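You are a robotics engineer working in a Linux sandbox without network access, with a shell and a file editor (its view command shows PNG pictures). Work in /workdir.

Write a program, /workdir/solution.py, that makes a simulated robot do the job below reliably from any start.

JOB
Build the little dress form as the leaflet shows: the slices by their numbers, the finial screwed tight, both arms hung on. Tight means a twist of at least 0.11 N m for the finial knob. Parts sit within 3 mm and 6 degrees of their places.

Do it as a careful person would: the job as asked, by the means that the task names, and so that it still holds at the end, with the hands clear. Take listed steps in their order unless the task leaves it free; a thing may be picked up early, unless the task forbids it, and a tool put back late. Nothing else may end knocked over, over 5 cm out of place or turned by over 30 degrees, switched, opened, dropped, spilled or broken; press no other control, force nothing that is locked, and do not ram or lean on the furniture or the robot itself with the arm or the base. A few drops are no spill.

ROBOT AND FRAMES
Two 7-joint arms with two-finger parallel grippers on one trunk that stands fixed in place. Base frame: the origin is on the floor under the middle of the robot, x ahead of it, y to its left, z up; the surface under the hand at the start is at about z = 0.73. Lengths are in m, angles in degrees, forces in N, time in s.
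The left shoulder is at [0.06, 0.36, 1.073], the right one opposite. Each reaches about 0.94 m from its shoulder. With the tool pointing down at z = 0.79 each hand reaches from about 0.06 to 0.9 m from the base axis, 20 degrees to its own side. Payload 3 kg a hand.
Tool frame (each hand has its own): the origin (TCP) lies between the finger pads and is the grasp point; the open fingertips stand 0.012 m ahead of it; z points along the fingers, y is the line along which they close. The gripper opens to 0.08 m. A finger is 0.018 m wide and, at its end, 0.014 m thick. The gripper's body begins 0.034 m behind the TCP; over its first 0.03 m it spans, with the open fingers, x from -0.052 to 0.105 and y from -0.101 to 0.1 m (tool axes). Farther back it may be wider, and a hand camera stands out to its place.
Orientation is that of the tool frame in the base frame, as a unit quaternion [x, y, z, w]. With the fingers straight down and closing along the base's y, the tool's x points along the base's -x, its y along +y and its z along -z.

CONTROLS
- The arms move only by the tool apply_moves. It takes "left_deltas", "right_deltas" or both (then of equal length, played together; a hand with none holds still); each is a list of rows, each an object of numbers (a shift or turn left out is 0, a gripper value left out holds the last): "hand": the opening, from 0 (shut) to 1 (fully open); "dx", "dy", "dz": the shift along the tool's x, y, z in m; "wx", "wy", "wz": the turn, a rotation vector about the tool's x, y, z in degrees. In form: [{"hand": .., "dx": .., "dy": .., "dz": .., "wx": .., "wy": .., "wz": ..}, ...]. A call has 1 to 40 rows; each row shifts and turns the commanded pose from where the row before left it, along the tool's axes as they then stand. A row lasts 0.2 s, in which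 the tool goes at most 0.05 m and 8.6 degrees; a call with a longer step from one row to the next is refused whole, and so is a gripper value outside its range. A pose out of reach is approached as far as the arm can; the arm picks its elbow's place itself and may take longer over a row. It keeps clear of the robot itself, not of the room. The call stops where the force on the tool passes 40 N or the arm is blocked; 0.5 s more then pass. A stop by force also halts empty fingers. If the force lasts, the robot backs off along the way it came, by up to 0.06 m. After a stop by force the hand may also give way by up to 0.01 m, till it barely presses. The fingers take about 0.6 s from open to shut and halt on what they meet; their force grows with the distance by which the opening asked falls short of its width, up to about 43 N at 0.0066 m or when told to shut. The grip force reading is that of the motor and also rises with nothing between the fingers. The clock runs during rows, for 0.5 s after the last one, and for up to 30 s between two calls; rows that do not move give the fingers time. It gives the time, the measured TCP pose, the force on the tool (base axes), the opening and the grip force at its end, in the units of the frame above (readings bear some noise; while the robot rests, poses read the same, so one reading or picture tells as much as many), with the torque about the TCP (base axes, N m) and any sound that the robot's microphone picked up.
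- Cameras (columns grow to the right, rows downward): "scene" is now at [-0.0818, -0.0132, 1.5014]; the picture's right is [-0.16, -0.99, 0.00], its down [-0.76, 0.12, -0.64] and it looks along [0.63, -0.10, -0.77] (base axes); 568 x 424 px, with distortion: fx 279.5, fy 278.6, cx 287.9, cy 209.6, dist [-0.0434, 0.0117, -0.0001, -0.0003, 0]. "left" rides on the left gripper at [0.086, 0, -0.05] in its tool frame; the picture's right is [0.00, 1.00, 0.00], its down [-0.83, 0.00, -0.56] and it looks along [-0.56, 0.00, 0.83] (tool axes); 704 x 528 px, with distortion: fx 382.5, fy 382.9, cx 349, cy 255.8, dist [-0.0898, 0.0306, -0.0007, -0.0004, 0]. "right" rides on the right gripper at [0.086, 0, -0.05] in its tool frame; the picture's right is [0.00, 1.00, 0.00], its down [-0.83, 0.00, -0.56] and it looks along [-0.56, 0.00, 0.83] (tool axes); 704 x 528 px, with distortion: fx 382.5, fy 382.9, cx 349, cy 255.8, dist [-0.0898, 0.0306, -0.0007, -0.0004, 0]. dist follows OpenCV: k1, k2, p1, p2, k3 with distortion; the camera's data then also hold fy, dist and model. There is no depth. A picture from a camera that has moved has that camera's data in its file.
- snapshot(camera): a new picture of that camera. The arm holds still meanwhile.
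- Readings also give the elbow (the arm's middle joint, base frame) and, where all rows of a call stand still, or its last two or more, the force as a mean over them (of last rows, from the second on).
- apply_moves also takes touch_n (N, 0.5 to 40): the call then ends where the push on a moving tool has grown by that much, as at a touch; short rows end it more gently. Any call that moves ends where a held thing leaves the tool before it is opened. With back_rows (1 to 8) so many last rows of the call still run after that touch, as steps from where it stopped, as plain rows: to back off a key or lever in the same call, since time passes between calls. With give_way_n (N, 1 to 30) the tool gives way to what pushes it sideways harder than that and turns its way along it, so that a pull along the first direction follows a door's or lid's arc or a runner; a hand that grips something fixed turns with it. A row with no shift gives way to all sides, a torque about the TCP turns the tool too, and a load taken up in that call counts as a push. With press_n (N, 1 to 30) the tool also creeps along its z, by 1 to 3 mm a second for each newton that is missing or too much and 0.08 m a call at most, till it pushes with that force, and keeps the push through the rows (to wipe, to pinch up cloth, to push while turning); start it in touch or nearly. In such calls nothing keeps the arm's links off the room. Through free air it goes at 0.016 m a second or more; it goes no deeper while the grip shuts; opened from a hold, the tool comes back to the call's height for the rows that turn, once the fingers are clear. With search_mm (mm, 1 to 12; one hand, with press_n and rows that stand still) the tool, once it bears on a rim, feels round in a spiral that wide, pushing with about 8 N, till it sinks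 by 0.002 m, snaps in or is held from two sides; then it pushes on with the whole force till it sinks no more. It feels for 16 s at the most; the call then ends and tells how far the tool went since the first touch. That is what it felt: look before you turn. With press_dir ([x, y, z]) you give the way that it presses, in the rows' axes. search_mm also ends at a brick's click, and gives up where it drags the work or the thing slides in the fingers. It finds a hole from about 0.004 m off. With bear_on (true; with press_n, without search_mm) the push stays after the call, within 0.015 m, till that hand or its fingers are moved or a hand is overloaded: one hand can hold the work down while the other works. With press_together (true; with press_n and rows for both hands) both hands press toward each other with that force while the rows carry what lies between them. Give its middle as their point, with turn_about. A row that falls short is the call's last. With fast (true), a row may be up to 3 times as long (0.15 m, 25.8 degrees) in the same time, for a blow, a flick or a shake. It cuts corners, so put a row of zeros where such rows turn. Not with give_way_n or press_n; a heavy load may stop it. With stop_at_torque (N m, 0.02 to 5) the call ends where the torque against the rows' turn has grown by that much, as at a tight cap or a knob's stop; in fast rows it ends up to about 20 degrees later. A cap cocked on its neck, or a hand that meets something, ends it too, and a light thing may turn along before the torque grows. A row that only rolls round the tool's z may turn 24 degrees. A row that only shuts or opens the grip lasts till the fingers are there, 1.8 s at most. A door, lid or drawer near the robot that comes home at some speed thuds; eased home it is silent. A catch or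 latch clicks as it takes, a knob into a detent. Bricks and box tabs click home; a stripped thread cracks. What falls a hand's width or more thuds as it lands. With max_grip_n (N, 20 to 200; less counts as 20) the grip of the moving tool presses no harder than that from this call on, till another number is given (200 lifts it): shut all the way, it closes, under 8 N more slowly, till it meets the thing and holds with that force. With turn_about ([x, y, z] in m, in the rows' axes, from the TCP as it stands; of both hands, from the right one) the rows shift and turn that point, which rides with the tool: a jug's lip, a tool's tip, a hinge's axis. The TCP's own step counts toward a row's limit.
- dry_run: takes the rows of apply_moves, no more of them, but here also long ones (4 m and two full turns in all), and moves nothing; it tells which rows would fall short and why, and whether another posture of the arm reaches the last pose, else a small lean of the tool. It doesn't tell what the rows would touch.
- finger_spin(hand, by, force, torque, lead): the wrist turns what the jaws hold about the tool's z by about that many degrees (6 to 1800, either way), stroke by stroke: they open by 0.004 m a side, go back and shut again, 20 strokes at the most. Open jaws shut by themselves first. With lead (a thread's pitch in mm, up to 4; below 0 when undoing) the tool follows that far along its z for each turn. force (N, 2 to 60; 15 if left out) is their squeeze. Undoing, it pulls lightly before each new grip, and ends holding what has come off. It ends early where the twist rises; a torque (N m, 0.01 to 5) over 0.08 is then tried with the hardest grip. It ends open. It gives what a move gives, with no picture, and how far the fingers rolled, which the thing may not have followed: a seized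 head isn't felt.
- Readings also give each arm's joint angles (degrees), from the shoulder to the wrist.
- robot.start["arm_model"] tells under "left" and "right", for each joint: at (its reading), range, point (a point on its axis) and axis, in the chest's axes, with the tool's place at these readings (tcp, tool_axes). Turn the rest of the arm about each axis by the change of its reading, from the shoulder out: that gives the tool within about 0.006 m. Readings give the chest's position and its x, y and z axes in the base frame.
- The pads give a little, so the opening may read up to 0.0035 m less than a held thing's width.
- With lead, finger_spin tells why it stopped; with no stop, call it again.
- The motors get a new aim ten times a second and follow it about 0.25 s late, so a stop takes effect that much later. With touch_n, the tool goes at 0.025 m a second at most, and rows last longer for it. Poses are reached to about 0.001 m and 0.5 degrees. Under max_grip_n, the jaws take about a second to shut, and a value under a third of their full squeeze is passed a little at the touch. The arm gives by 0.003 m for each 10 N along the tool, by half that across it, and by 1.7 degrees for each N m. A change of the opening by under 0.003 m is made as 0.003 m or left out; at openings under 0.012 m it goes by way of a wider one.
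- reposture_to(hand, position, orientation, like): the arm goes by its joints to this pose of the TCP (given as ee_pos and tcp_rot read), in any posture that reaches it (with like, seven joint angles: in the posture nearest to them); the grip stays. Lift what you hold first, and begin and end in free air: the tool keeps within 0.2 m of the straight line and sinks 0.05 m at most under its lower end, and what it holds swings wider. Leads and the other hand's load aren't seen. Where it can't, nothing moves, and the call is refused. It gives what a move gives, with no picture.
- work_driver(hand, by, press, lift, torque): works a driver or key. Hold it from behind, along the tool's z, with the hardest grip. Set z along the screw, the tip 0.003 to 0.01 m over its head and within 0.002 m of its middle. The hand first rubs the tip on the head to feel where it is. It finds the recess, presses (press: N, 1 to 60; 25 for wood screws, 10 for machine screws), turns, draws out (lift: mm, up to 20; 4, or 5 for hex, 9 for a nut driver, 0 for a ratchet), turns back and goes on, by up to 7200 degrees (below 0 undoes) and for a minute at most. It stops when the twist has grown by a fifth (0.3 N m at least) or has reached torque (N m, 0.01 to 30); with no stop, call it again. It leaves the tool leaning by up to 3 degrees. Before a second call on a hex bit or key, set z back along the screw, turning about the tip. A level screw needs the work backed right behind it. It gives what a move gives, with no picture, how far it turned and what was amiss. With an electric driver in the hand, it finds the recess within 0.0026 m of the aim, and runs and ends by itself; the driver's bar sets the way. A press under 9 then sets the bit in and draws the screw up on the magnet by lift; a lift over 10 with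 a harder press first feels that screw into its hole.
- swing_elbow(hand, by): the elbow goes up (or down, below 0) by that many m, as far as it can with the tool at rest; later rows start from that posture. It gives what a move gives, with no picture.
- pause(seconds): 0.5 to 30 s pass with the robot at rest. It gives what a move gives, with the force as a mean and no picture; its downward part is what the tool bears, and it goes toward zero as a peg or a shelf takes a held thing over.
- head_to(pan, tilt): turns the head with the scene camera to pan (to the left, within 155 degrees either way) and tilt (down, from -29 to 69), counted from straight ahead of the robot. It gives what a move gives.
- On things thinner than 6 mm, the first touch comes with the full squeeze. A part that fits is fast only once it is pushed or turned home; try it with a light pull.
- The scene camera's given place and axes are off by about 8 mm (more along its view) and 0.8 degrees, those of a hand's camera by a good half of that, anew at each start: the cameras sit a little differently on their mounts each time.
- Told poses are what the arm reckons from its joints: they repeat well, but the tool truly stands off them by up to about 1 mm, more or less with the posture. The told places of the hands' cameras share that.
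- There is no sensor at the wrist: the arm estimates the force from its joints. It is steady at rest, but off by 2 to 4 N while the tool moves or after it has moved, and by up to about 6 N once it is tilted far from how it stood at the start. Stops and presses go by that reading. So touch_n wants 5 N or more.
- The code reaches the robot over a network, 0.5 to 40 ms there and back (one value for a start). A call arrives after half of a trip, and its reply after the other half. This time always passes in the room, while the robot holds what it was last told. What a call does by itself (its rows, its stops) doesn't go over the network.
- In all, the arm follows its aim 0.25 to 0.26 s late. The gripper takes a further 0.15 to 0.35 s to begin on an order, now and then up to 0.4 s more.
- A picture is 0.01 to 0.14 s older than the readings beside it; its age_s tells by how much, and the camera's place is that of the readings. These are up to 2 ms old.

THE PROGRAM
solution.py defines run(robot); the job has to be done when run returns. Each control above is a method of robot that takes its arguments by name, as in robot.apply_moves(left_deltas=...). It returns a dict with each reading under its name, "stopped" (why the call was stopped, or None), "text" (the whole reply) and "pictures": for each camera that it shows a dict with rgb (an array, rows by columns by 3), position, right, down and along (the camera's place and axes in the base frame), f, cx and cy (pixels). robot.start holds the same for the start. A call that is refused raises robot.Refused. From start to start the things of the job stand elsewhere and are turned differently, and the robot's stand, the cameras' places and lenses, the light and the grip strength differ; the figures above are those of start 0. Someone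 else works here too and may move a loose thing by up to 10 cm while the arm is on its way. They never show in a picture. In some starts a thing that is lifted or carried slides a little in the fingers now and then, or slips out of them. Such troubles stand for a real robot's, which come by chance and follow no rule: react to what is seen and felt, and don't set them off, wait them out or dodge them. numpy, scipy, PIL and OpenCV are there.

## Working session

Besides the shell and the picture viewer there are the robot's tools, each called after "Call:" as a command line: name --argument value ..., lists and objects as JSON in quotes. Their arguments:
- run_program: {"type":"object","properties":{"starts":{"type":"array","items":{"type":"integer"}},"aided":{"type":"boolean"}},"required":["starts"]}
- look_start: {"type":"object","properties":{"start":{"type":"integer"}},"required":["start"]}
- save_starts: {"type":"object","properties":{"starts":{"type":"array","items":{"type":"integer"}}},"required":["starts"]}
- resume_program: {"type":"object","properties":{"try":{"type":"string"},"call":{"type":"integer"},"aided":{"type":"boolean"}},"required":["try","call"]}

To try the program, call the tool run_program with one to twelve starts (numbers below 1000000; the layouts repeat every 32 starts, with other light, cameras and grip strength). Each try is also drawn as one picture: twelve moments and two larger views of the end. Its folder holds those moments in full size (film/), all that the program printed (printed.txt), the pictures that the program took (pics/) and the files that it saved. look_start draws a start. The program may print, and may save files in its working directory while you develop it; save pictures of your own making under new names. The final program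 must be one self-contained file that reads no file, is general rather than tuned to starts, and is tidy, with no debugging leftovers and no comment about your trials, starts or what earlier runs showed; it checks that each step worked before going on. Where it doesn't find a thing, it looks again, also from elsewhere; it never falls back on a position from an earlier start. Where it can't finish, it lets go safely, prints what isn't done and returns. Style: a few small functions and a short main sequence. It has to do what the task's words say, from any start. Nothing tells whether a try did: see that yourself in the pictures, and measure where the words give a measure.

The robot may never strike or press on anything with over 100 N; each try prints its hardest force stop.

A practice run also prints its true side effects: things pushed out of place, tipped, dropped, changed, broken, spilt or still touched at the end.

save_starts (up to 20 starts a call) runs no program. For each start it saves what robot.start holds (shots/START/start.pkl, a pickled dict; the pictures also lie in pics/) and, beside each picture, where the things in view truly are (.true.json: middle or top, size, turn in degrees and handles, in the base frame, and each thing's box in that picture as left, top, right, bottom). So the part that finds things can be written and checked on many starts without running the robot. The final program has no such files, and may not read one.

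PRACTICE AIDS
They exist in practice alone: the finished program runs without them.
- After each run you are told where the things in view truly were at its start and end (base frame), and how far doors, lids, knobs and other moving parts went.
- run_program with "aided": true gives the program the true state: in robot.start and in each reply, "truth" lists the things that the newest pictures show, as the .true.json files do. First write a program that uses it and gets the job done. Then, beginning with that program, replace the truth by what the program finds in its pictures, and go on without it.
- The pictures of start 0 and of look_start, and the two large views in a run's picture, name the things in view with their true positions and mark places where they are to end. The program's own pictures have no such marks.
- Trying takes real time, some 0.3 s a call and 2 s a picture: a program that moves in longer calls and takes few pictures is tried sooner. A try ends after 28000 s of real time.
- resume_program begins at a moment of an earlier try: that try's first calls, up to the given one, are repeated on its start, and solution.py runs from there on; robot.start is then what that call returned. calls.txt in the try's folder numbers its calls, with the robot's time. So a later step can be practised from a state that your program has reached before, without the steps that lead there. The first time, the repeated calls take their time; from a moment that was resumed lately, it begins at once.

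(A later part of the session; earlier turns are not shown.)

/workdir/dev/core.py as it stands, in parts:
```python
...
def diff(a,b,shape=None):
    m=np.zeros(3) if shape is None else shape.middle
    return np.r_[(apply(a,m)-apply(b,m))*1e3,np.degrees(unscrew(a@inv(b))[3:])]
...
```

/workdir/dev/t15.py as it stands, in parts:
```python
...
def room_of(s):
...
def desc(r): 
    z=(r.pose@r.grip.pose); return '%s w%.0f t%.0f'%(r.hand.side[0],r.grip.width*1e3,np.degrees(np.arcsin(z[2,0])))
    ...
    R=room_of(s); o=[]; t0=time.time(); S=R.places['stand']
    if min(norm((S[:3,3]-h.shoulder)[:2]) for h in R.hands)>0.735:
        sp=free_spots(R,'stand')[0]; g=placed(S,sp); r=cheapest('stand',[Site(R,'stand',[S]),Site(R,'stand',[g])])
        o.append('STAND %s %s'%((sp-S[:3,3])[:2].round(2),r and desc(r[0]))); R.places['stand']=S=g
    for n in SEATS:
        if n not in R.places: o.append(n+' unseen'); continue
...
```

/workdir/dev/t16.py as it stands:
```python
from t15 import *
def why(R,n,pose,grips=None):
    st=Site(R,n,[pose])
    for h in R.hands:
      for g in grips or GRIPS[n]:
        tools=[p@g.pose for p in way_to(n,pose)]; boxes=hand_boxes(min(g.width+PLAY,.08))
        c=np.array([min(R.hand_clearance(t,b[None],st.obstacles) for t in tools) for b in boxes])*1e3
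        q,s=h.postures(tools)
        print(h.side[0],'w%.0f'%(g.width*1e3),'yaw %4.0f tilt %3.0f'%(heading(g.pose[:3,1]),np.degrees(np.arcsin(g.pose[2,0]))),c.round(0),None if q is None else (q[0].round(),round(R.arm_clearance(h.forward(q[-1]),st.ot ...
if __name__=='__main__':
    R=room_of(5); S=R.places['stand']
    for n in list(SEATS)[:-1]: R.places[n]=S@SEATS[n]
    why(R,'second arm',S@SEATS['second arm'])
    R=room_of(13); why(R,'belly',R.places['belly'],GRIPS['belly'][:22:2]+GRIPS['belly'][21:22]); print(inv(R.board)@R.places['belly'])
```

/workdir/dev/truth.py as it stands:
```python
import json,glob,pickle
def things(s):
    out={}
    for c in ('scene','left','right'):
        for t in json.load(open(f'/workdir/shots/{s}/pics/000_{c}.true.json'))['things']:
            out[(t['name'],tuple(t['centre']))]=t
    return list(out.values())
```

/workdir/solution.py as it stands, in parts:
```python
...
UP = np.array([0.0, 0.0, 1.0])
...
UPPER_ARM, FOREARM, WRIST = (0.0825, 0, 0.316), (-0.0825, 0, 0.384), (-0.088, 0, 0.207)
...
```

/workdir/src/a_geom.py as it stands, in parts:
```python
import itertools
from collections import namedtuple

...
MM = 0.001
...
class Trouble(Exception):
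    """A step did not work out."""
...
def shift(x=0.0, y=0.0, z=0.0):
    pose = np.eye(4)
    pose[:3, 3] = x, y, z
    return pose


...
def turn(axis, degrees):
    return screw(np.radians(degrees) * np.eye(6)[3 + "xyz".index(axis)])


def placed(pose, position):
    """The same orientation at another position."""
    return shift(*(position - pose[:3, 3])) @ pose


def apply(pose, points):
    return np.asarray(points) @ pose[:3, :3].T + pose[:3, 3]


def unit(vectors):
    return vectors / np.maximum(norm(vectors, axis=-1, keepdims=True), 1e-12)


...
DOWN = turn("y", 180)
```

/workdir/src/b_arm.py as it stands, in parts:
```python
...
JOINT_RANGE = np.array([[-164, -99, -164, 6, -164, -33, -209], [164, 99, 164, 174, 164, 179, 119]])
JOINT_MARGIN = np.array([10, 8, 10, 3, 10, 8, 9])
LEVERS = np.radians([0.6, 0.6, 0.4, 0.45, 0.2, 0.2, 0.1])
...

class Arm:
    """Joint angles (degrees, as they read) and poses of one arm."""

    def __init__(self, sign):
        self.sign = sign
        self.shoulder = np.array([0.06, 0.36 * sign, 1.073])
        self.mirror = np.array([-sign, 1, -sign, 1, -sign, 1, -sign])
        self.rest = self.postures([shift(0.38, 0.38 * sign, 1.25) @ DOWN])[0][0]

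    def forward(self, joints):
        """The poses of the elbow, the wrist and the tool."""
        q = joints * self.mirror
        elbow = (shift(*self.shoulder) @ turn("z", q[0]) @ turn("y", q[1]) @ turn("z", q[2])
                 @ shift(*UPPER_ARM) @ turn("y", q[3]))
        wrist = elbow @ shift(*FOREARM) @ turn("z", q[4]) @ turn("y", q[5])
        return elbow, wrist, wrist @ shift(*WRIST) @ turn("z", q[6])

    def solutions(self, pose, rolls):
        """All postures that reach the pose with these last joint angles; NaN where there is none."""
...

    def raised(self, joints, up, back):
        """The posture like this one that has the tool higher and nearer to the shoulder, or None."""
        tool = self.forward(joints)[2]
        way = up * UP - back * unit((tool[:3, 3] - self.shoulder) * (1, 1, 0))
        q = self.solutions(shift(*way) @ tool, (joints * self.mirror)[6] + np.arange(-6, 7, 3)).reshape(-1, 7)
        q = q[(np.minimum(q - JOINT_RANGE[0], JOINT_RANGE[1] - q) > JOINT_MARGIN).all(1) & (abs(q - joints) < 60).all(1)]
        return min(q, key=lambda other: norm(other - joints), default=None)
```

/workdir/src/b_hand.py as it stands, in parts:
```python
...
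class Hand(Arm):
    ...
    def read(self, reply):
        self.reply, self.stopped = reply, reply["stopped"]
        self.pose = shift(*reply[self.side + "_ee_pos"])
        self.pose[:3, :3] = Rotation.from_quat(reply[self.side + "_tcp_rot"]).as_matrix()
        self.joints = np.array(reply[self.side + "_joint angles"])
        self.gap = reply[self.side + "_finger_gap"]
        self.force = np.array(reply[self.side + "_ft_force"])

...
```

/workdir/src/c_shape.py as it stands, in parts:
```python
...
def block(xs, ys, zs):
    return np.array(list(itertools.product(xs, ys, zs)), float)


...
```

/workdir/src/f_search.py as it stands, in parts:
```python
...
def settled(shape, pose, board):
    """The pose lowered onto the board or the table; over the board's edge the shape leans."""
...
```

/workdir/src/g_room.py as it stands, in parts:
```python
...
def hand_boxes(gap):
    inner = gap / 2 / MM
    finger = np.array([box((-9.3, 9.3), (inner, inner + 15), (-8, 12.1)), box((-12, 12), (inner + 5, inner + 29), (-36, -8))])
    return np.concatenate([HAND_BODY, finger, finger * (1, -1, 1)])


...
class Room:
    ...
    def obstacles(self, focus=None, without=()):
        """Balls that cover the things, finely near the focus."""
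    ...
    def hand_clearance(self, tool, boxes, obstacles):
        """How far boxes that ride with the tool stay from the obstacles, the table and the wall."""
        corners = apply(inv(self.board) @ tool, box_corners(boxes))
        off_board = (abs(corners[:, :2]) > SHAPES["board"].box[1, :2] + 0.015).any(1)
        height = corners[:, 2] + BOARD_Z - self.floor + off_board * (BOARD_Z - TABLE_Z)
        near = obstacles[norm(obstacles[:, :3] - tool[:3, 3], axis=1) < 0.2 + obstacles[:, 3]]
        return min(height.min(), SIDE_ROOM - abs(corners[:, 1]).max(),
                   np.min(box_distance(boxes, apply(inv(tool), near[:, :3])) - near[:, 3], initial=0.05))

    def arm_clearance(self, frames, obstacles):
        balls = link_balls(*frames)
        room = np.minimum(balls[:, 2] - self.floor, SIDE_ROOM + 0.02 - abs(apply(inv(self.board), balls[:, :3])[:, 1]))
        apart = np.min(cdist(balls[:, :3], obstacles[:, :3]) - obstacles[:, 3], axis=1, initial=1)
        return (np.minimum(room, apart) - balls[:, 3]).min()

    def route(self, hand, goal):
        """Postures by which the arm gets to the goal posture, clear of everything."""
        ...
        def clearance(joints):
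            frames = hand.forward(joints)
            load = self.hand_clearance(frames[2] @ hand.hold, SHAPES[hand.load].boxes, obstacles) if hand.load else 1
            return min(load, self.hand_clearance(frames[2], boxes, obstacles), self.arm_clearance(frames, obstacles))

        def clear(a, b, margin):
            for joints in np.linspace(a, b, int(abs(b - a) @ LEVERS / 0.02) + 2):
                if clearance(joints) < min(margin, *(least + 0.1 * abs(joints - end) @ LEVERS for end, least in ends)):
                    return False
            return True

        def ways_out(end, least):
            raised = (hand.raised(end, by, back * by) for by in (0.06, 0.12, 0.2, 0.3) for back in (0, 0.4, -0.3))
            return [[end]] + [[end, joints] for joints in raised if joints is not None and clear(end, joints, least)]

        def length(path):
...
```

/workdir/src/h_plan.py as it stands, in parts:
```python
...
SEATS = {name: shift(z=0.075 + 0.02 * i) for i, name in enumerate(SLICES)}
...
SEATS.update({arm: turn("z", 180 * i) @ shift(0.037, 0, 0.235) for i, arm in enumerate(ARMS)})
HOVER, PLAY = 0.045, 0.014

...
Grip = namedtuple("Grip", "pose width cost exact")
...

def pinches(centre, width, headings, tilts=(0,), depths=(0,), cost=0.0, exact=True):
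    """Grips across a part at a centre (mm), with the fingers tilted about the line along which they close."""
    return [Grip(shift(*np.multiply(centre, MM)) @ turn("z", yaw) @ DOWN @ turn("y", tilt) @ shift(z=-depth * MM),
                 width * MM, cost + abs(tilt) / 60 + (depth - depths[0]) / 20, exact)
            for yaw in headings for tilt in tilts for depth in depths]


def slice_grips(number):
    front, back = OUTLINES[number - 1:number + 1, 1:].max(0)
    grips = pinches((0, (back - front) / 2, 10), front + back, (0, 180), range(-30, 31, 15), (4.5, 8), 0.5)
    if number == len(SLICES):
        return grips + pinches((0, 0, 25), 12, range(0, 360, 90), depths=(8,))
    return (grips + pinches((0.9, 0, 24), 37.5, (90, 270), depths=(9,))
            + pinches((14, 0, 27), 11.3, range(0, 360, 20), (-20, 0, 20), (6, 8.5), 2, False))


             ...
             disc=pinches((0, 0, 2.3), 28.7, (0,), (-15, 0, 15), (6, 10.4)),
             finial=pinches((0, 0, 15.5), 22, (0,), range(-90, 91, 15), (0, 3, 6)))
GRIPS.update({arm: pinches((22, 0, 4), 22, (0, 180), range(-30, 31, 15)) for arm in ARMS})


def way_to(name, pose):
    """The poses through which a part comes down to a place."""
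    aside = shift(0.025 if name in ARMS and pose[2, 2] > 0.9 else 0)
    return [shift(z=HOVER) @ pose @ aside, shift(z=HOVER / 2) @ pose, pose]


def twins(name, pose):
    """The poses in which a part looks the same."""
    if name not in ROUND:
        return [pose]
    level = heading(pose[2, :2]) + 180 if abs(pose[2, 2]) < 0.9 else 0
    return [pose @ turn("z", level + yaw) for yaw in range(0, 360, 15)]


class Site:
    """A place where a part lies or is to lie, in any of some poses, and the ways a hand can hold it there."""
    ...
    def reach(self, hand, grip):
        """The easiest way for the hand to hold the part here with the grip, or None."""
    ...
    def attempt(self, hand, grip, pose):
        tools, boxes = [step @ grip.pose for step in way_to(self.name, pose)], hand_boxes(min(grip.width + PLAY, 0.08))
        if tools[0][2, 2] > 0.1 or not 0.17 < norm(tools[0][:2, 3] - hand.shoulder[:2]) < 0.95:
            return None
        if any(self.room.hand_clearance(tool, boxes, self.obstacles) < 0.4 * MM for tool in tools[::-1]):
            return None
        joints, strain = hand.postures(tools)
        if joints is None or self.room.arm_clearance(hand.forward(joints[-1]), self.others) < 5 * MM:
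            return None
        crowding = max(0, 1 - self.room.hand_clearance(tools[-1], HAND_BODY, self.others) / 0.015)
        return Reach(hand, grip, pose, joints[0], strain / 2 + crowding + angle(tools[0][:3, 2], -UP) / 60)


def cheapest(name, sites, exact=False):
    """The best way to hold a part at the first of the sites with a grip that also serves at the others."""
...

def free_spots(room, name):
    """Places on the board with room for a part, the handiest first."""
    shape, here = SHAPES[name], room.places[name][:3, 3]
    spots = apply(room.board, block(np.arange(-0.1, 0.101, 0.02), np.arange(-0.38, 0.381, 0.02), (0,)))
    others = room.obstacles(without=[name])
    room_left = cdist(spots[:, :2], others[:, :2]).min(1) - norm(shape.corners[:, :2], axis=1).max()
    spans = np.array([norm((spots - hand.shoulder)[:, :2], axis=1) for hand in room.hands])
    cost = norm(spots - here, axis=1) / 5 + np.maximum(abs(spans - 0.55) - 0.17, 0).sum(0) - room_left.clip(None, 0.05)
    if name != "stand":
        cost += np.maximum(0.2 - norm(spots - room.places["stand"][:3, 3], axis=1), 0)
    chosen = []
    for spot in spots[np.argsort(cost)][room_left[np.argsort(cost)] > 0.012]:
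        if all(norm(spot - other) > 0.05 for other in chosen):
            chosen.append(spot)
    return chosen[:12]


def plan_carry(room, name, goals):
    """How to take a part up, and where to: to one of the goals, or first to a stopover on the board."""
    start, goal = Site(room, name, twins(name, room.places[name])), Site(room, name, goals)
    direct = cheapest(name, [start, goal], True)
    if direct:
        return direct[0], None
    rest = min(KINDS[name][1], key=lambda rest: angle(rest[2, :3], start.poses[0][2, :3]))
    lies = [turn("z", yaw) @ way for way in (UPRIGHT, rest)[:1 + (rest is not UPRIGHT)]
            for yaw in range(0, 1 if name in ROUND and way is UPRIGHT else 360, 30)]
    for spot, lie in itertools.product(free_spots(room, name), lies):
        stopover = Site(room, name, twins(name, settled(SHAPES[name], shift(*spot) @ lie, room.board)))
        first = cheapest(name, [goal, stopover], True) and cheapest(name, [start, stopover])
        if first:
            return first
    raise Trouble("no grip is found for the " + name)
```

```bash
cd /workdir/dev; python3 - <<'E'
p='/workdir/src/h_plan.py'; s=open(p).read()
s=s.replace("(0, 180), range(-30, 31, 15), (4.5, 8), 0.5)","(0, 180), range(-21, 43, 7), (4.5, 8.5), 0.5)")
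s=s.replace("pinches((22, 0, 4), 22, (0, 180), range(-30, 31, 15))","pinches((22, 0, 4), 22, (0, 180), range(-30, 31, 10))")
s=s.replace("finial=pinches((0, 0, 15.5), 22, (0,), range(-90, 91, 15), (0, 3, 6)))","finial=pinches((0, 0, 15.5), 22, (0,), range(-90, 91, 10), (0, 3, 6)))")
s+='''

def finished(room, stand):
    """The room as it will be with the form built on the stand at that pose."""
    future = copy.copy(room)
    future.places = {**room.places, "stand": stand, **{name: stand @ seat for name, seat in SEATS.items()}}
    return future


def place_for_stand(room):
    """Where the stand has to be, so that the arms can be hung on and the finial be turned."""
    stand = room.places["stand"]
    spots = sorted(free_spots(room, "stand"), key=lambda spot: norm(spot - stand[:3, 3]))
    for pose in [stand] + [placed(stand, spot) for spot in spots]:
        future = finished(room, pose)
        if all(cheapest(arm, [Site(future, arm, [future.places[arm]]), Site(room, arm, [room.places[arm]])]) for arm in ARMS):
            return pose
    return stand
'''
open(p,'w').write(s)
p='/workdir/src/a_geom.py'; s=open(p).read()
s=s.replace("import itertools\n","import copy\nimport itertools\n")
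open(p,'w').write(s)
s=open('t15.py').read()
s=s.replace('''    if min(norm((S[:3,3]-h.shoulder)[:2]) for h in R.hands)>0.735:
        sp=free_spots(R,'stand')[0]; g=placed(S,sp); r=''','''    g=place_for_stand(R); sp=g[:3,3]
    if g is not S:
        r=''')
open('t15.py','w').write(s)
E
export OMP_NUM_THREADS=1; (timeout 570 python3 t15.py $(seq 0 15) > o1.txt 2>&1 &  timeout 570 python3 t15.py $(seq 16 31) > o2.txt 2>&1; wait; cat o1.txt o2.txt)
```

```text
0 21s fini l w22 t38 | firs r w22 t-20 | seco r w22 t-20
1 27s hem r w57 t-0 | belly FAIL the right arm has no free way | shoulder FAIL the right arm has no free way | fini l w22 t30 | firs r w22 t-20 | seco r w22 t-20
2 22s STAND [ 0.01 -0.03] l w55 t-0 | hem r w11 t-0 => l w38 t-0 | bell r w52 t-0 | fini l w22 t30 | firs r w22 t-20 | seco r w22 t-20
3 297s STAND [-0.05 -0.05] l w55 t-0 | hip l w57 t-0 | bell r w52 t-0 | bust l w58 t-0 | disc l w29 t-15 | finial FAIL no grip is found for the finial | firs r w22 t-10 | seco r w22 t-10
4 28s hem r w57 t-0 | hip l w57 t-14 | bell r w52 t-7 | wais l w11 t20 => r w38 t-0 | rib l w58 t-14 | neck l w30 t-15 | fini l w22 t30 | firs r w22 t-20 | seco r w22 t-10
16 32s neck FAIL no grip is found for the neck | fini r w22 t-10 | firs r w22 t-20 | seco r w22 t-20
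17 27s bell r w11 t-0 => r w38 t-0 | disc r w29 t-15 | fini r w22 t10 | firs r w22 t-20 | seco r w22 t-10
18 30s bell r w52 t-0 | neck FAIL no grip is found for the neck | fini r w22 t30 | firs r w22 t-20 | seco r w22 t-10
19 24s hem r w57 t-0 | firs r w22 t-20 | seco r w22 t-20
20 256s bell r w52 t-0 | rib l w38 t-3 | finial FAIL no grip is found for the finial | firs r w22 t-20 | seco r w22 t-20
```

```bash
cd /workdir/dev; python3 - <<'E'
p='/workdir/src/h_plan.py'; s=open(p).read()
s=s.replace('''        tools, boxes = [step @ grip.pose for step in way_to(self.name, pose)], hand_boxes(min(grip.width + PLAY, 0.08))
        if tools[0][2, 2] > 0.1 or not 0.17 < norm(tools[0][:2, 3] - hand.shoulder[:2]) < 0.95:
            return None
''','''        tool = pose @ grip.pose
        wrist = norm(tool[:3, 3] - WRIST[2] * tool[:3, 2] - hand.shoulder)
        if tool[2, 2] > 0.1 or abs(tool[2, 1]) > 0.3 or wrist > 0.8 or norm(tool[:2, 3] - hand.shoulder[:2]) < 0.17:
            return None
        tools, boxes = [step @ grip.pose for step in way_to(self.name, pose)], hand_boxes(min(grip.width + PLAY, 0.08))
''')
s=s.replace('''    direct = cheapest(name, [start, goal], True)
    if direct:
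        return direct[0], None
''','''    direct = cheapest(name, [start, goal], True)
    if direct:
        return direct[0], None
    if not cheapest(name, [start]):
        raise Trouble("the %s cannot be gripped where it lies" % name)
''')
s=s.replace('''def plan_carry(room, name, goals):
    """How to take a part up, and where to: to one of the goals, or first to a stopover on the board."""
    start, goal = Site(room, name, twins(name, room.places[name])), Site(room, name, goals)
    direct = cheapest(name, [start, goal], True)
    if direct:
        return direct[0], None
''','''def plan_stopover(room, name, goal):
    """How to take a part up and put it down on the board where it can be gripped for the goal."""
    start = Site(room, name, twins(name, room.places[name]))
''')
s=s.replace('''        stopover = Site(room, name, twins(name, settled(SHAPES[name], shift(*spot) @ lie, room.board)))
        first = cheapest(name, [goal, stopover], True) and cheapest(name, [start, stopover])
        if first:
            return first
''','''        poses = twins(name, settled(SHAPES[name], shift(*spot) @ lie, room.board))
        reaches = cheapest(name, [start, Site(room, name, poses)])
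        if reaches and cheapest(name, [goal, Site(goal.room, name, poses)], True):
            return reaches
''')
s=s.replace('''def finished(room, stand):
    """The room as it will be with the form built on the stand at that pose."""
    future = copy.copy(room)
    future.places = {**room.places, "stand": stand, **{name: stand @ seat for name, seat in SEATS.items()}}
    return future
''','''def built_up_to(room, part, stand):
    """The room as it will be when a part's turn has come, with the stand at that pose."""
    future, earlier = copy.copy(room), list(SEATS)[:list(SEATS).index(part)]
    future.places = {**room.places, "stand": stand, **{name: stand @ SEATS[name] for name in earlier}}
    return future
''')
s=s.replace('''        future = finished(room, pose)
        if all(cheapest(arm, [Site(future, arm, [future.places[arm]]), Site(room, arm, [room.places[arm]])]) for arm in ARMS):
''','''        future = built_up_to(room, ARMS[0], pose)
        if all(cheapest(arm, [Site(future, arm, [pose @ SEATS[arm]]), Site(future, arm, [room.places[arm]])]) for arm in ARMS):
''')
open(p,'w').write(s)
s=open('t15.py').read()
a=s.index("    for n in SEATS:")
s=s[:a]+'''    def goal(R,n): return Site(R,n,twins(n,S@SEATS[n]@shift(z=.009*(n=='finial'))))
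    def carry(r,g,n):
        h=r.hand; R.route(h,r.joints); h.joints=r.joints; h.load=n; h.hold=inv(r.grip.pose); h.gap=r.grip.width
        try: R.route(h,g.joints); h.load=None; h.gap=.08; R.places[n]=g.pose; h.joints=g.joints; R.route(h,h.rest)
        finally: h.joints=h.rest; h.load=None; h.gap=.08
    for n in SEATS:
        if n not in R.places: o.append(n+' unseen'); continue
        F=built_up_to(R,n,S)
        try:
            if not cheapest(n,[Site(F,n,twins(n,R.places[n]))]):
                r=plan_stopover(R,n,goal(F,n)); o.append('PRE %s %s'%(n,desc(r[0]))); carry(*r,n)
        except Trouble as e: o.append('PRE %s FAIL %s'%(n,e))
    for n in SEATS:
        if n not in R.places: continue
        try:
            d=''; G=goal(R,n); r=cheapest(n,[Site(R,n,twins(n,R.places[n])),G],True)
            if not r:
                r=plan_stopover(R,n,G); d=desc(r[0])+' => '; carry(*r,n); r=cheapest(n,[Site(R,n,twins(n,R.places[n])),G],True)
            carry(*r,n); d+=desc(r[0])
            if '=>' in d or (not d.endswith('t0') and not d.endswith('t-0') and n not in ARMS): o.append('%s %s'%(n[:4],d))
        except Trouble as e: o.append('%s FAIL %s'%(n,e))
        R.places[n]=S@SEATS[n]
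    print(s,'%.0fs'%(time.time()-t0),' | '.join(o),flush=True)
'''
open('t15.py','w').write(s)
E
cat > t17.py <<'E'
from t16 import *
R=room_of(1); S=R.places['stand']
for n in ('belly','shoulder'):
    G=Site(R,n,[S@SEATS[n]]); r=cheapest(n,[Site(R,n,[R.places[n]]),G],True) or plan_stopover(R,n,G)
    h=r[0].hand; print(n,desc(r[0]),r[0].joints.round(),r[1].joints.round(),h.rest.round(),R.places[n][:3,3])
    for by in (.06,.12,.2,.3):
        for back in (0,.4,-.3,-1): print(by,back,h.raised(r[0].joints,by,by*back))
E
python3 t17.py
```

```text
belly r w52 t42 [   8.   13.  -14.  153. -130.   30.  -13.] [ 23.  29.   5. 101.   0.  92.   3.] [ -4. -42.   0. 130.   0.  92.  -4.] [ 0.45 -0.44  0.74]
0.06 0 None
0.06 0.4 None
0.06 -0.3 None
0.06 -1 [  55.78   18.84  -64.57  144.49 -121.74   11.09  -19.02]
0.12 0 None
0.12 0.4 None
0.12 -0.3 None
0.12 -1 None
0.2 0 None
0.2 0.4 None
0.2 -0.3 None
0.2 -1 None
0.3 0 None
0.3 0.4 None
0.3 -0.3 None
0.3 -1 None
shoulder r w12 t-0 [  10.   17.  -52.  153. -139.  -21.  -74.] [ 28.  -6.   0. 132.   0.  54. -87.] [ -4. -42.   0. 130.   0.  92.  -4.] [ 0.28 -0.5   0.74]
0.06 0 None
0.06 0.4 None
0.06 -0.3 None
0.06 -1 None
0.12 0 None
0.12 0.4 None
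0.12 -0.3 None
0.12 -1 None
0.2 0 None
0.2 0.4 None
0.2 -0.3 None
0.2 -1 None
0.3 0 None
0.3 0.4 None
0.3 -0.3 None
0.3 -1 None
```

```bash
cd /workdir/dev; python3 - <<'E'
p='/workdir/src/b_arm.py'; s=open(p).read()
a=s.index('    def raised')
s=s[:a]+'''    def raised(self, joints):
        """Postures like this one that have the tool higher up."""
        tool, found = self.forward(joints)[2], [joints - np.eye(7)[1] * by for by in (15, 30, 50)]
        outward = unit((tool[:3, 3] - self.shoulder) * (1, 1, 0))
        for up, out in itertools.product((0.06, 0.12, 0.2, 0.3), (0, -0.4, 0.3)):
            q = self.solutions(shift(*up * (UP + out * outward)) @ tool, (joints * self.mirror)[6:]).reshape(-1, 7)
            found += list(q[(abs(q - joints) < 60).all(1)])
        return [q for q in found if (np.minimum(q - JOINT_RANGE[0], JOINT_RANGE[1] - q) > JOINT_MARGIN / 2).all()]
'''
open(p,'w').write(s)
p='/workdir/src/g_room.py'; s=open(p).read()
s=s.replace('''            raised = (hand.raised(end, by, back * by) for by in (0.06, 0.12, 0.2, 0.3) for back in (0, 0.4, -0.3))
            return [[end]] + [[end, joints] for joints in raised if joints is not None and clear(end, joints, least)]
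''','''            return [[end]] + [[end, joints] for joints in hand.raised(end) if clear(end, joints, least)]
''')
open(p,'w').write(s)
E
export OMP_NUM_THREADS=1; (timeout 570 python3 t15.py $(seq 0 15) > o1.txt 2>&1 &  timeout 570 python3 t15.py $(seq 16 31) > o2.txt 2>&1; wait; cat o1.txt o2.txt)
```

```text
0 24s fini l w22 t38
1 35s belly FAIL the right arm has no free way | fini l w22 t30
2 28s STAND [ 0.01 -0.03] l w55 t-0 | hem r w11 t-0 => l w38 t-0 | fini l w22 t30
3 39s STAND [-0.05 -0.05] l w55 t-0 | PRE finial r w22 t-0 | disc l w29 t-15 | fini r w22 t30
4 31s hip l w57 t-14 | bell r w52 t-7 | wais l w11 t20 => r w38 t-0 | rib l w58 t-14 | neck l w30 t-15 | fini l w22 t30
5 31s STAND [-0.06 -0.09] l w55 t-0 | PRE finial FAIL the finial cannot be gripped where it lies | rib l w38 t3 | finial FAIL the finial cannot be gripped where it lies
6 30s STAND [-0.04 -0.04] l w55 t-0 | PRE finial FAIL the finial cannot be gripped where it lies | rib l w38 t18 | disc r w29 t-15 | finial FAIL the finial cannot be gripped where it lies
7 30s hem r w57 t7 | fini l w22 t-10
8 26s STAND [-0.1  0. ] r w55 t-0 | PRE neck FAIL the neck cannot be gripped where it lies | neck FAIL the neck cannot be gripped where it lies | fini l w22 t30
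9 55s hem r w38 t-0 => r w57 t-21 | hip l w38 t-0 => r w57 t-14 | bell r w52 t-14 | wais l w38 t-0 => r w44 t-14 | midr r w52 t28 | rib l w38 t-0 => r w58 t-14 | bust l w38 t-0 => r w58 t-21 | shou r w49 t-21 | neck l w30 t-15 | disc l w29 t-15 | fini r w22 t30 | second arm FAIL no grip is found for the second arm
10 29s STAND [-0.08 -0.01] l w55 t-0 | hem r w57 t21 | fini r w22 t-10
11 32s belly FAIL the right arm has no free way | fini r w22 t30
12 22s STAND [-0.05 -0.09] r w55 t-0 | bust l w58 t-7 | neck l w30 t-15 | disc l w29 t-15
13 24s STAND [-0.05 -0.01] l w55 t-0 | PRE belly FAIL the belly cannot be gripped where it lies | belly FAIL the belly cannot be gripped where it lies
14 25s fini l w22 t30
15 34s bell r w11 t-0 => l w38 t-0 | rib l w38 t-2 | fini l w22 t-10
16 29s PRE neck l w30 t-0 | fini r w22 t-10
17 33s bell r w11 t-0 => r w38 t-0 | disc r w29 t-15 | fini r w22 t10
18 30s PRE neck r w30 t-0 | fini r w22 t30
19 22s 
20 36s PRE finial r w22 t10 | rib l w38 t-3 | fini l w22 t30
21 31s STAND [-0.07 -0.07] l w55 t-0 | PRE finial FAIL the finial cannot be gripped where it lies | hem l w57 t7 | bell r w52 t-7 | finial FAIL the finial cannot be gripped where it lies
22 33s neck r w30 t15 | fini l w22 t30
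23 37s STAND [-0.06 -0.14] l w55 t-0 | PRE finial r w22 t-0 | bell r w52 t-14 | fini r w22 t30
24 33s PRE finial r w22 t-0 | bell r w52 t35 | rib l w58 t7 | neck l w30 t-15 | disc l w29 t-15
25 28s PRE finial FAIL the finial cannot be gripped where it lies | bell r w52 t-7 | wais l w11 t-4 => l w38 t-0 | finial FAIL the finial cannot be gripped where it lies
26 29s STAND [-0.04 -0.05] l w55 t-0 | hip l w38 t10 | fini l w22 t30
27 29s bell r w11 t-0 => l w38 t-0 | fini l w22 t30
28 41s hem r w38 t-0 => l w57 t28 | hip l w57 t28 | bell r w52 t-14 => l w52 t28 | wais l w44 t28 | midr r w38 t-0 => l w52 t35 | rib l w58 t35 | bust l w38 t-0 => l w58 t35 | shou r w12 t-0 => l w49 t35 | neck l w30 t15 | disc l w29 t-15 | fini r w22 t30 | firs r w22 t-0 => l w22 t-20 | second arm FAIL no grip is found for the second arm
29 33s fini l w22 t-0 => l w22 t-10
30 31s STAND [-0.08 -0.04] r w55 t-0 | neck r w30 t-15 | fini l w22 t30
31 24s bell r w52 t35 | fini l w22 t30
```

```bash
cd /workdir/dev; cat > t17.py <<'E'
from t16 import *
R=room_of(1); S=R.places['stand']
for n in ('belly',):
    G=Site(R,n,[S@SEATS[n]]); r=cheapest(n,[Site(R,n,[R.places[n]]),G],True) or plan_stopover(R,n,G)
    h=r[0].hand; print(n,desc(r[0]),r[0].joints.round(),r[1].joints.round(),h.rest.round(),R.places[n][:3,3])
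    ob=R.obstacles()
    for q in h.raised(r[0].joints):
        print(q.round(),[(round(R.hand_clearance(h.forward(x)[2],hand_boxes(.08),ob)*1e3),round(R.arm_clearance(h.forward(x),ob)*1e3)) for x in np.linspace(r[0].joints,q,7)])
R=room_of(8); print(R.places['neck']); why(R,'neck',twins('neck',R.places['neck'])[0],GRIPS['neck'][::4]);why(R,'neck',twins('neck',R.places['neck'])[12],GRIPS['neck'][::4])
E
python3 t17.py
```

```text
belly r w52 t42 [   8.   13.  -14.  153. -130.   30.  -13.] [ 23.  29.   5. 101.   0.  92.   3.] [ -4. -42.   0. 130.   0.  92.  -4.] [ 0.45 -0.44  0.74]
[   8.   -2.  -14.  153. -130.   30.  -13.] [(19, 84), (8, 98), (0, 103), (4, 107), (15, 113), (32, 121), (50, 130)]
[   8.  -17.  -14.  153. -130.   30.  -13.] [(19, 84), (0, 103), (15, 113), (50, 130), (50, 153), (50, 178), (50, 206)]
[   8.  -37.  -14.  153. -130.   30.  -13.] [(19, 84), (7, 109), (50, 137), (50, 178), (50, 226), (50, 276), (50, 299)]
[[ 0.12 -0.03 -0.99  0.57]
 [-0.   -1.    0.03  0.47]
 [-0.99  0.   -0.12  0.75]
 [ 0.    0.    0.    1.  ]]
l w30 yaw   90 tilt -90 [17. 39. 32. 33. 50. -8. 11.  1. 13.] (array([ -29.,   25.,   13.,  139.,  -16.,   11., -184.]), 89)
l w30 yaw   90 tilt -60 [ 15.  27.  17.  32.  50. -10.   4.  -1.  13.] (array([ 16.,  28., -25., 133., 140.,  22.,  39.]), 62)
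l w30 yaw   90 tilt -30 [ -7.  -6. -19.  27.  50.  -8.  -3.   1.   6.] None
l w30 yaw   90 tilt  -0 [-28. -37. -54.   2.  50.  -5. -11.   4.  -2.] (array([-74.,  58.,  35., 141., 129.,  81., -27.]), -84)
l w30 yaw   90 tilt  30 [-52. -92. -96. -46.  25.  -7. -26.   2. -17.] (array([-51.,  70.,  16., 125., 119., 123., -25.]), -200)
l w30 yaw   90 tilt  60 [ -61. -115. -109.  -78.  -26.   -6.  -33.    3.  -24.] None
l w30 yaw   90 tilt  90 [ -58. -114.  -98.  -95.  -71.   -4.  -32.    5.  -23.] None
r w30 yaw   90 tilt -90 [17. 39. 32. 33. 50. -8. 11.  1. 13.] None
r w30 yaw   90 tilt -60 [ 15.  27.  17.  32.  50. -10.   4.  -1.  13.] None
r w30 yaw   90 tilt -30 [ -7.  -6. -19.  27.  50.  -8.  -3.   1.   6.] None
r w30 yaw   90 tilt  -0 [-28. -37. -54.   2.  50.  -5. -11.   4.  -2.] None
r w30 yaw   90 tilt  30 [-52. -92. -96. -46.  25.  -7. -26.   2. -17.] None
r w30 yaw   90 tilt  60 [ -61. -115. -109.  -78.  -26.   -6.  -33.    3.  -24.] None
r w30 yaw   90 tilt  90 [ -58. -114.  -98.  -95.  -71.   -4.  -32.    5.  -23.] None
l w30 yaw   90 tilt -90 [ -58. -114. -102.  -85.  -49.    5.  -23.   -4.  -32.] None
l w30 yaw   90 tilt -60 [ -61. -115.  -87. -109.  -95.    3.  -24.   -6.  -33.] None
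l w30 yaw   90 tilt -30 [ -52.  -92.  -52. -110. -116.    2.  -17.   -7.  -26.] (array([  24.,   76.,  -23.,  128., -140.,  137., -139.]), -200)
l w30 yaw   90 tilt  -0 [ -28.  -37.    0.  -78. -102.    4.   -2.   -5.  -11.] (array([ -42.,   46.,   13.,  143.,  144.,   98., -192.]), -84)
l w30 yaw   90 tilt  30 [ -7.  -6.  25. -41. -73.   1.   6.  -8.  -3.] None
l w30 yaw   90 tilt  60 [ 15.  27.  30.   4. -26.  -1.  13. -10.   4.] (array([  16.,   28.,  -25.,  133.,  140.,   22., -141.]), 62)
l w30 yaw   90 tilt  90 [17. 39. 31. 34. 31.  1. 13. -8. 11.] (array([-18.,  24.,   5., 139.,   0.,  10., -16.]), 89)
r w30 yaw   90 tilt -90 [ -58. -114. -102.  -85.  -49.    5.  -23.   -4.  -32.] None
r w30 yaw   90 tilt -60 [ -61. -115.  -87. -109.  -95.    3.  -24.   -6.  -33.] None
r w30 yaw   90 tilt -30 [ -52.  -92.  -52. -110. -116.    2.  -17.   -7.  -26.] None
r w30 yaw   90 tilt  -0 [ -28.  -37.    0.  -78. -102.    4.   -2.   -5.  -11.] None
r w30 yaw   90 tilt  30 [ -7.  -6.  25. -41. -73.   1.   6.  -8.  -3.] None
r w30 yaw   90 tilt  60 [ 15.  27.  30.   4. -26.  -1.  13. -10.   4.] None
r w30 yaw   90 tilt  90 [17. 39. 31. 34. 31.  1. 13. -8. 11.] None
```

```bash
cd /workdir/dev; python3 - <<'E'
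p='/workdir/src/g_room.py'; s=open(p).read()
s=s.replace("box[1, :2] + 0.015","box[1, :2] + 3 * MM")
a=s.index('        def clear(a, b, margin):')
s=s[:a]+'''        @functools.cache
        def clear(a, b, margin):
            for joints in np.linspace(a, b, int(span(a, b) / 0.02) + 2):
                if clearance(joints) < min(margin, *(least + 0.1 * span(joints, end) for end, least in ends.items())):
                    return False
            return True

        start, goal = tuple(hand.joints), tuple(goal)
        ends = {end: min(clearance(end) * np.array([0.6, 1]) - 2 * MM).clip(None, 0.012) for end in (start, goal)}
        for sprinkled in (0, 50):
            outs = [[end] + [tuple(joints) for joints in hand.raised(end, sprinkled)] for end in (start, goal)]
            paths = [(start, first, *middle, last, goal) for first, last in itertools.product(*outs)
                     for middle in ((), (tuple(hand.rest),))]
            for path in sorted(paths, key=lambda path: sum(map(span, path, path[1:])) + 0.05 * len(set(path))):
                if (clear(*path[:2], ends[start]) and clear(*path[-2:], ends[goal])
                        and all(clear(a, b, 0.025) for a, b in zip(path[1:-2], path[2:-1]))):
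                    return [np.array(b) for a, b in zip(path, path[1:]) if a != b]
        raise Trouble("the %s arm has no free way" % hand.side)
'''
open(p,'w').write(s)
p='/workdir/src/a_geom.py'; s=open(p).read()
s=s.replace("import itertools\n","import functools\nimport itertools\n")
open(p,'w').write(s)
p='/workdir/src/b_arm.py'; s=open(p).read()
s=s.replace('''    def raised(self, joints):
        """Postures like this one that have the tool higher up."""
        tool, found = self.forward(joints)[2], [joints - np.eye(7)[1] * by for by in (15, 30, 50)]
''','''    def raised(self, joints, sprinkled):
        """Postures like this one that have the tool higher up, so many of them chosen by lot."""
        found = [joints - np.eye(7)[1] * by for by in (15, 30, 50)]
        found += list(np.random.default_rng(0).normal(found[1], 15, (sprinkled, 7)))
        tool = self.forward(joints)[2]
''')
s=s.replace('''class Arm:''','''def span(a, b):
    """Roughly how far the hand moves from one posture to another."""
    return abs(np.subtract(a, b)) @ LEVERS


class Arm:''')
open(p,'w').write(s)
p='/workdir/src/h_plan.py'; s=open(p).read()
a=s.index('def pinches'); b=s.index('def way_to')
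s=s[:a]+'''def pinches(centre, width, yaws, tilts=(0,), depths=(0,), cost=0.0, skews=(0,)):
    """Grips across a part at a centre (mm), with the fingers tilted about the line along which they close."""
    return [Grip(shift(*np.multiply(centre, MM)) @ turn("z", yaw) @ DOWN @ turn("y", tilt) @ turn("z", skew) @ shift(z=-depth * MM),
                 width * MM, cost + abs(tilt) / 60 + (depth - depths[0]) / 20, cost < LOOSE)
            for yaw, tilt, depth, skew in itertools.product(yaws, tilts, depths, skews)]


def slice_grips(number):
    front, back = OUTLINES[number - 1:number + 1, 1:].max(0)
    grips = [grip for x, cost in ((0, 0.5), (-18, LOOSE), (18, LOOSE))
             for grip in pinches((x, (back - front) / 2, 10), front + back, (0, 180), range(-21, 36, 7), (4.5, 8.5), cost)]
    if number == len(SLICES):
        return grips + pinches((0, 0, 25), 12, range(0, 360, 90), depths=(8,))
    return (grips + pinches((0.9, 0, 24), 37.5, (90, 270), depths=(9,))
            + pinches((14, 0, 27), 11.3, range(0, 360, 20), (-20, 0, 20), (6, 8.5), LOOSE + 0.5))


GRIPS = {name: slice_grips(i + 1) for i, name in enumerate(SLICES)}
GRIPS["stand"] = (pinches((0, 1.5, 71.5), 55, (0, 180), range(-30, 31, 15))
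                  + pinches((0.9, 0, 82), 37.5, (90, 270), (-20, 0, 20), (6, 8.5), 1))
GRIPS["neck"] = pinches((0, 0, 14), 30, (0,), range(-90, 91, 15), (0, 3, 8))
GRIPS["disc"] = pinches((0, 0, 2.3), 28.7, (0,), (-15, 0, 15), (6, 10.4))
GRIPS["finial"] = (pinches((0, 0, 15.5), 22, (0,), range(-90, 91, 10), (0, 3, 6, 10))
                   + pinches((0, 0, 15.5), 25, (0,), range(-90, 91, 30), (3, 8), LOOSE, (-40, -20, 20, 40)))
GRIPS.update({arm: pinches((22, 0, 4), 22, (0, 180), range(-30, 31, 10)) for arm in ARMS})


'''+s[b:]
s=s.replace("HOVER, PLAY = 0.045, 0.014","HOVER, PLAY, LOOSE = 0.045, 0.014, 1.5")
a=s.index('def free_spots'); b=s.index('def plan_stopover')
s=s[:a]+'''def free_spots(room, name, berth):
    """Places on the board that leave a berth around a part, the handiest first."""
    shape, here = SHAPES[name], room.places[name][:3, 3]
    spots = apply(room.board, block(np.arange(-0.1, 0.101, 0.01), np.arange(-0.38, 0.381, 0.01), (0,)))
    left = cdist(spots[:, :2], room.obstacles(without=[name])[:, :2]).min(1) - norm(shape.corners[:, :2], axis=1).max()
    spans = np.array([norm((spots - hand.shoulder)[:, :2], axis=1) for hand in room.hands])
    cost = norm(spots - here, axis=1) / 5 + np.maximum(abs(spans - 0.55) - 0.17, 0).sum(0) - left.clip(None, 0.05)
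    if name != "stand":
        cost += np.maximum(0.2 - norm(spots - room.places["stand"][:3, 3], axis=1), 0)
    chosen = []
    for index in np.argsort(cost):
        if left[index] > berth and len(chosen) < 12 and all(norm(spots[index] - spot) > 0.035 for spot in chosen):
            chosen.append(spots[index])
    return chosen


'''+s[b:]
s=s.replace("itertools.product(free_spots(room, name), lies)","itertools.product(free_spots(room, name, 0.012), lies)")
a=s.index('def place_for_stand')
s=s[:a]+'''def serves(room, stand):
    """Whether both arms could be hung on with the stand at that pose."""
    future = built_up_to(room, ARMS[0], stand)
    return all(cheapest(arm, [Site(future, arm, [stand @ SEATS[arm]]), Site(future, arm, [room.places[arm]])]) for arm in ARMS)


def plan_stand(room):
    """How to bring the stand within reach."""
    stand = room.places["stand"]
    start = Site(room, "stand", [stand])
    for berth, yaw in itertools.product((0.03, 0.01), (0, 25, -25, 50, -50, 75, -75)):
        for spot in free_spots(room, "stand", berth)[:5]:
            pose = placed(stand @ turn("z", yaw), spot)
            reaches = cheapest("stand", [start, Site(room, "stand", [pose])])
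            if reaches and serves(room, pose):
                return reaches
    raise Trouble("there is no place within reach for the stand")
'''
open(p,'w').write(s)
s=open('t15.py').read()
a=s.index("    g=place_for_stand"); b=s.index("    def goal")
s=s[:a]+'''    if not serves(R,S):
        try: r=plan_stand(R); g=r[1].pose; o.append('STAND %s %s'%(diff(g,S)[[0,1,5]].round(),desc(r[0]))); R.places['stand']=S=g
        except Trouble as e: o.append(str(e))
'''+s[b:]
open('t15.py','w').write(s)
E
export OMP_NUM_THREADS=1; (timeout 570 python3 t15.py $(seq 0 15) > o1.txt 2>&1 &  timeout 570 python3 t15.py $(seq 16 31) > o2.txt 2>&1; wait; cat o1.txt o2.txt)
```

```text
0 10s fini l w22 t38
1 17s bell r w52 t35 | fini l w22 t40
2 10s STAND [-49. -13.   0.] l w55 t-0 | fini l w22 t50
3 12s STAND [-26. -18. -25.] l w55 t-0
4 12s hip l w57 t-14 | bell r w52 t-7 | wais l w11 t20 => r w38 t-0 | rib l w58 t-14 | neck l w30 t-15 | fini l w22 t40
5 17s STAND [-55. -78.  25.] l w55 t-0 | PRE finial r w25 t0 | rib l w38 t3 | fini r w22 t-10
6 12s STAND [-114. -144.   -0.] l w55 t-0 | rib l w38 t18
7 10s hem r w57 t7 | fini l w22 t40
8 11s STAND [-81.  12.   0.] r w55 t-0 | neck l w30 t-7 | fini l w22 t50
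9 13s STAND [-125.  -80.   25.] r w55 t-30 | disc l w29 t-15 | fini l w22 t40
10 10s STAND [-68. -18.  -0.] l w55 t-0 | hem r w11 t-0 => r w38 t-0 | fini l w22 t40
11 14s bell r w11 t-20 => l w38 t-0 | fini r w22 t40
12 11s STAND [-81. -67.   0.] r w55 t-0 | neck l w30 t-15
13 15s STAND [-40. -12.   0.] l w55 t-0 | bell r w52 t-0 => r w38 t-0 | fini r w25 t-0 => r w22 t40
14 9s fini l w22 t30
15 12s bell r w11 t-0 => l w38 t-0 | rib l w38 t-2 | fini l w22 t-10
16 14s PRE neck l w30 t-0 | fini r w22 t-10
17 13s bell r w11 t-0 => r w38 t-0 | disc r w29 t-15 | fini l w22 t50
18 10s PRE neck r w30 t-0 | fini r w22 t50
19 8s 
20 15s PRE finial r w22 t10 | rib l w38 t-3 | fini l w22 t40
21 12s STAND [-54.   0.  25.] l w55 t-0 | bell r w52 t-7 | fini l w22 t-10
22 17s neck r w30 t15 | fini l w22 t50
23 12s STAND [ -38. -135.    0.] l w55 t-0 | bell r w52 t-14
24 11s bell r w52 t35 | rib l w58 t7 | neck l w30 t-15 | disc l w29 t-15
25 9s PRE finial FAIL the finial cannot be gripped where it lies | bell r w52 t-7 | wais l w11 t-4 => l w38 t-0 | finial FAIL the finial cannot be gripped where it lies
26 10s STAND [-25. -31.  25.] l w55 t-0 | hip l w38 t10 | fini l w22 t40
27 10s bell r w11 t-0 => l w38 t-0 | fini l w22 t50
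28 9s STAND [-111.  -33.   25.] l w38 t-20 | bell r w52 t-14 | fini r w22 t40
29 11s 
30 9s STAND [-59. -17.   0.] r w55 t-0 | fini l w22 t40
31 9s bell r w52 t35 | fini r w22 t50
```

```bash
cd /workdir; df -h . | tail -1; du -sh runs shots; cat dev/e_survey.py; head -12 runs/008_start1/calls.txt | cut -c1-200; ls runs/008_start1/pics | head; cat runs/008_start1/pics/000_left.json | head -c 900
```

```text
/dev/vda        252G  2.3G   79G   3% /
559M	runs
133M	shots

import pickle
MOUNT = shift(0.086, 0, -0.05) @ turn("y", -34.2) @ turn("z", 90)
class H:
    def __init__(s, robot, side):
        s.r, s.side = robot, side; s.read(robot.start); s.aim = s.pose.copy()
    def read(s, reply):
        s.reply = reply
        s.pose = shift(*reply[s.side + "_ee_pos"]); s.pose[:3,:3] = Rotation.from_quat(reply[s.side + "_tcp_rot"]).as_matrix()
    def go(s, T):
        d = unscrew(inv(s.aim) @ T); n = int(max(1, np.ceil(norm(d[:3]) / 0.048), np.ceil(np.degrees(norm(d[3:])) / 8.4)))
        P = [s.aim @ screw(d * i / n) for i in range(n + 1)]
        rows = [dict(zip("dx dy dz wx wy wz".split(), map(float, unscrew(inv(a) @ b) * [1,1,1,57.29578,57.29578,57.29578]))) for a, b in zip(P, P[1:])] + [{"dx": 0}] * 2
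        s.read(s.r.apply_moves(**{s.side + "_deltas": rows})); s.aim = T
        e = unscrew(inv(T) @ s.pose)
        print(s.side, T[:3,3].round(3), (e[:3]*1e3).round(1), np.degrees(e[3:]).round(2), s.reply["stopped"], s.reply[s.side + "_joint angles"])
        if norm(e[:3]) > 0.004: s.aim = s.pose.copy()
    def snap(s, out):
        r = s.r.snapshot(camera=s.side); out.append((s.side, r["pictures"][s.side], {k: v for k, v in s.reply.items() if k != "pictures"}))
def lookat(target, dist, yaw, pitch):
    T = shift(*target) @ turn("z", yaw) @ turn("y", pitch - 55.8) @ DOWN @ placed(MOUNT, np.zeros(3))
    return T @ shift(z=-dist) @ inv(MOUNT)
def run(robot):
    hands = {s: H(robot, s) for s in ("left", "right")}; out = []
    sg = dict(left=1, right=-1)
    for s, h in hands.items(): h.go(shift(0.36, 0.46 * sg[s], 1.12) @ DOWN)
    r = robot.snapshot(camera="scene"); out.append(("scene", r["pictures"]["scene"], r.get("truth")))
    b = [t for t in robot.start["truth"] if t["name"] == "green work board"][0]
    B = shift(*b["centre"][:2], 0.739) @ turn("z", b["yaw"] + 90)
    for s, h in hands.items():
        k = sg[s]
        for x, y, dist, yaw, pitch in [(0.0, 0.33, 0.36, 0, 65), (0.0, 0.08, 0.36, -10, 65), (-0.05, 0.12, 0.27, -80, 45), (-0.1, 0.2, 0.27, 0, 88), (-0.07, 0.3, 0.27, 80, 50)]:
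            h.go(lookat(apply(B, (x, y * k, 0)), dist, yaw * k, pitch)); h.snap(out)
        h.go(shift(0.36, 0.46 * k, 1.12) @ DOWN)
    pickle.dump((out, robot.start["truth"]), open("survey.pkl", "wb"))
1 3.4 s apply_moves
2 5.7 s apply_moves
3 5.8 s snapshot
4 6.5 s apply_moves
5 10.9 s apply_moves
6 10.9 s snapshot
7 12.1 s apply_moves
8 13.8 s apply_moves
9 13.9 s snapshot
10 18.9 s apply_moves
11 18.9 s snapshot
12 20.1 s apply_moves
000_left.json
000_left.png
000_right.json
000_right.png
000_scene.json
000_scene.png
004_scene.json
004_scene.png
008_right.json
008_right.png
{"position": [0.3198, 0.0567, 1.1461], "right": [0.0001, 1.0, 0.0006], "down": [0.8279, -0.0004, 0.5609], "along": [0.5609, 0.0004, -0.8279], "f": 382.5, "cx": 349.0, "cy": 255.8, "fy": 382.9, "dist": [-0.0898, 0.0306, -0.0007, -0.0004, 0], "model": "radial", "age_s": 0.025}
```

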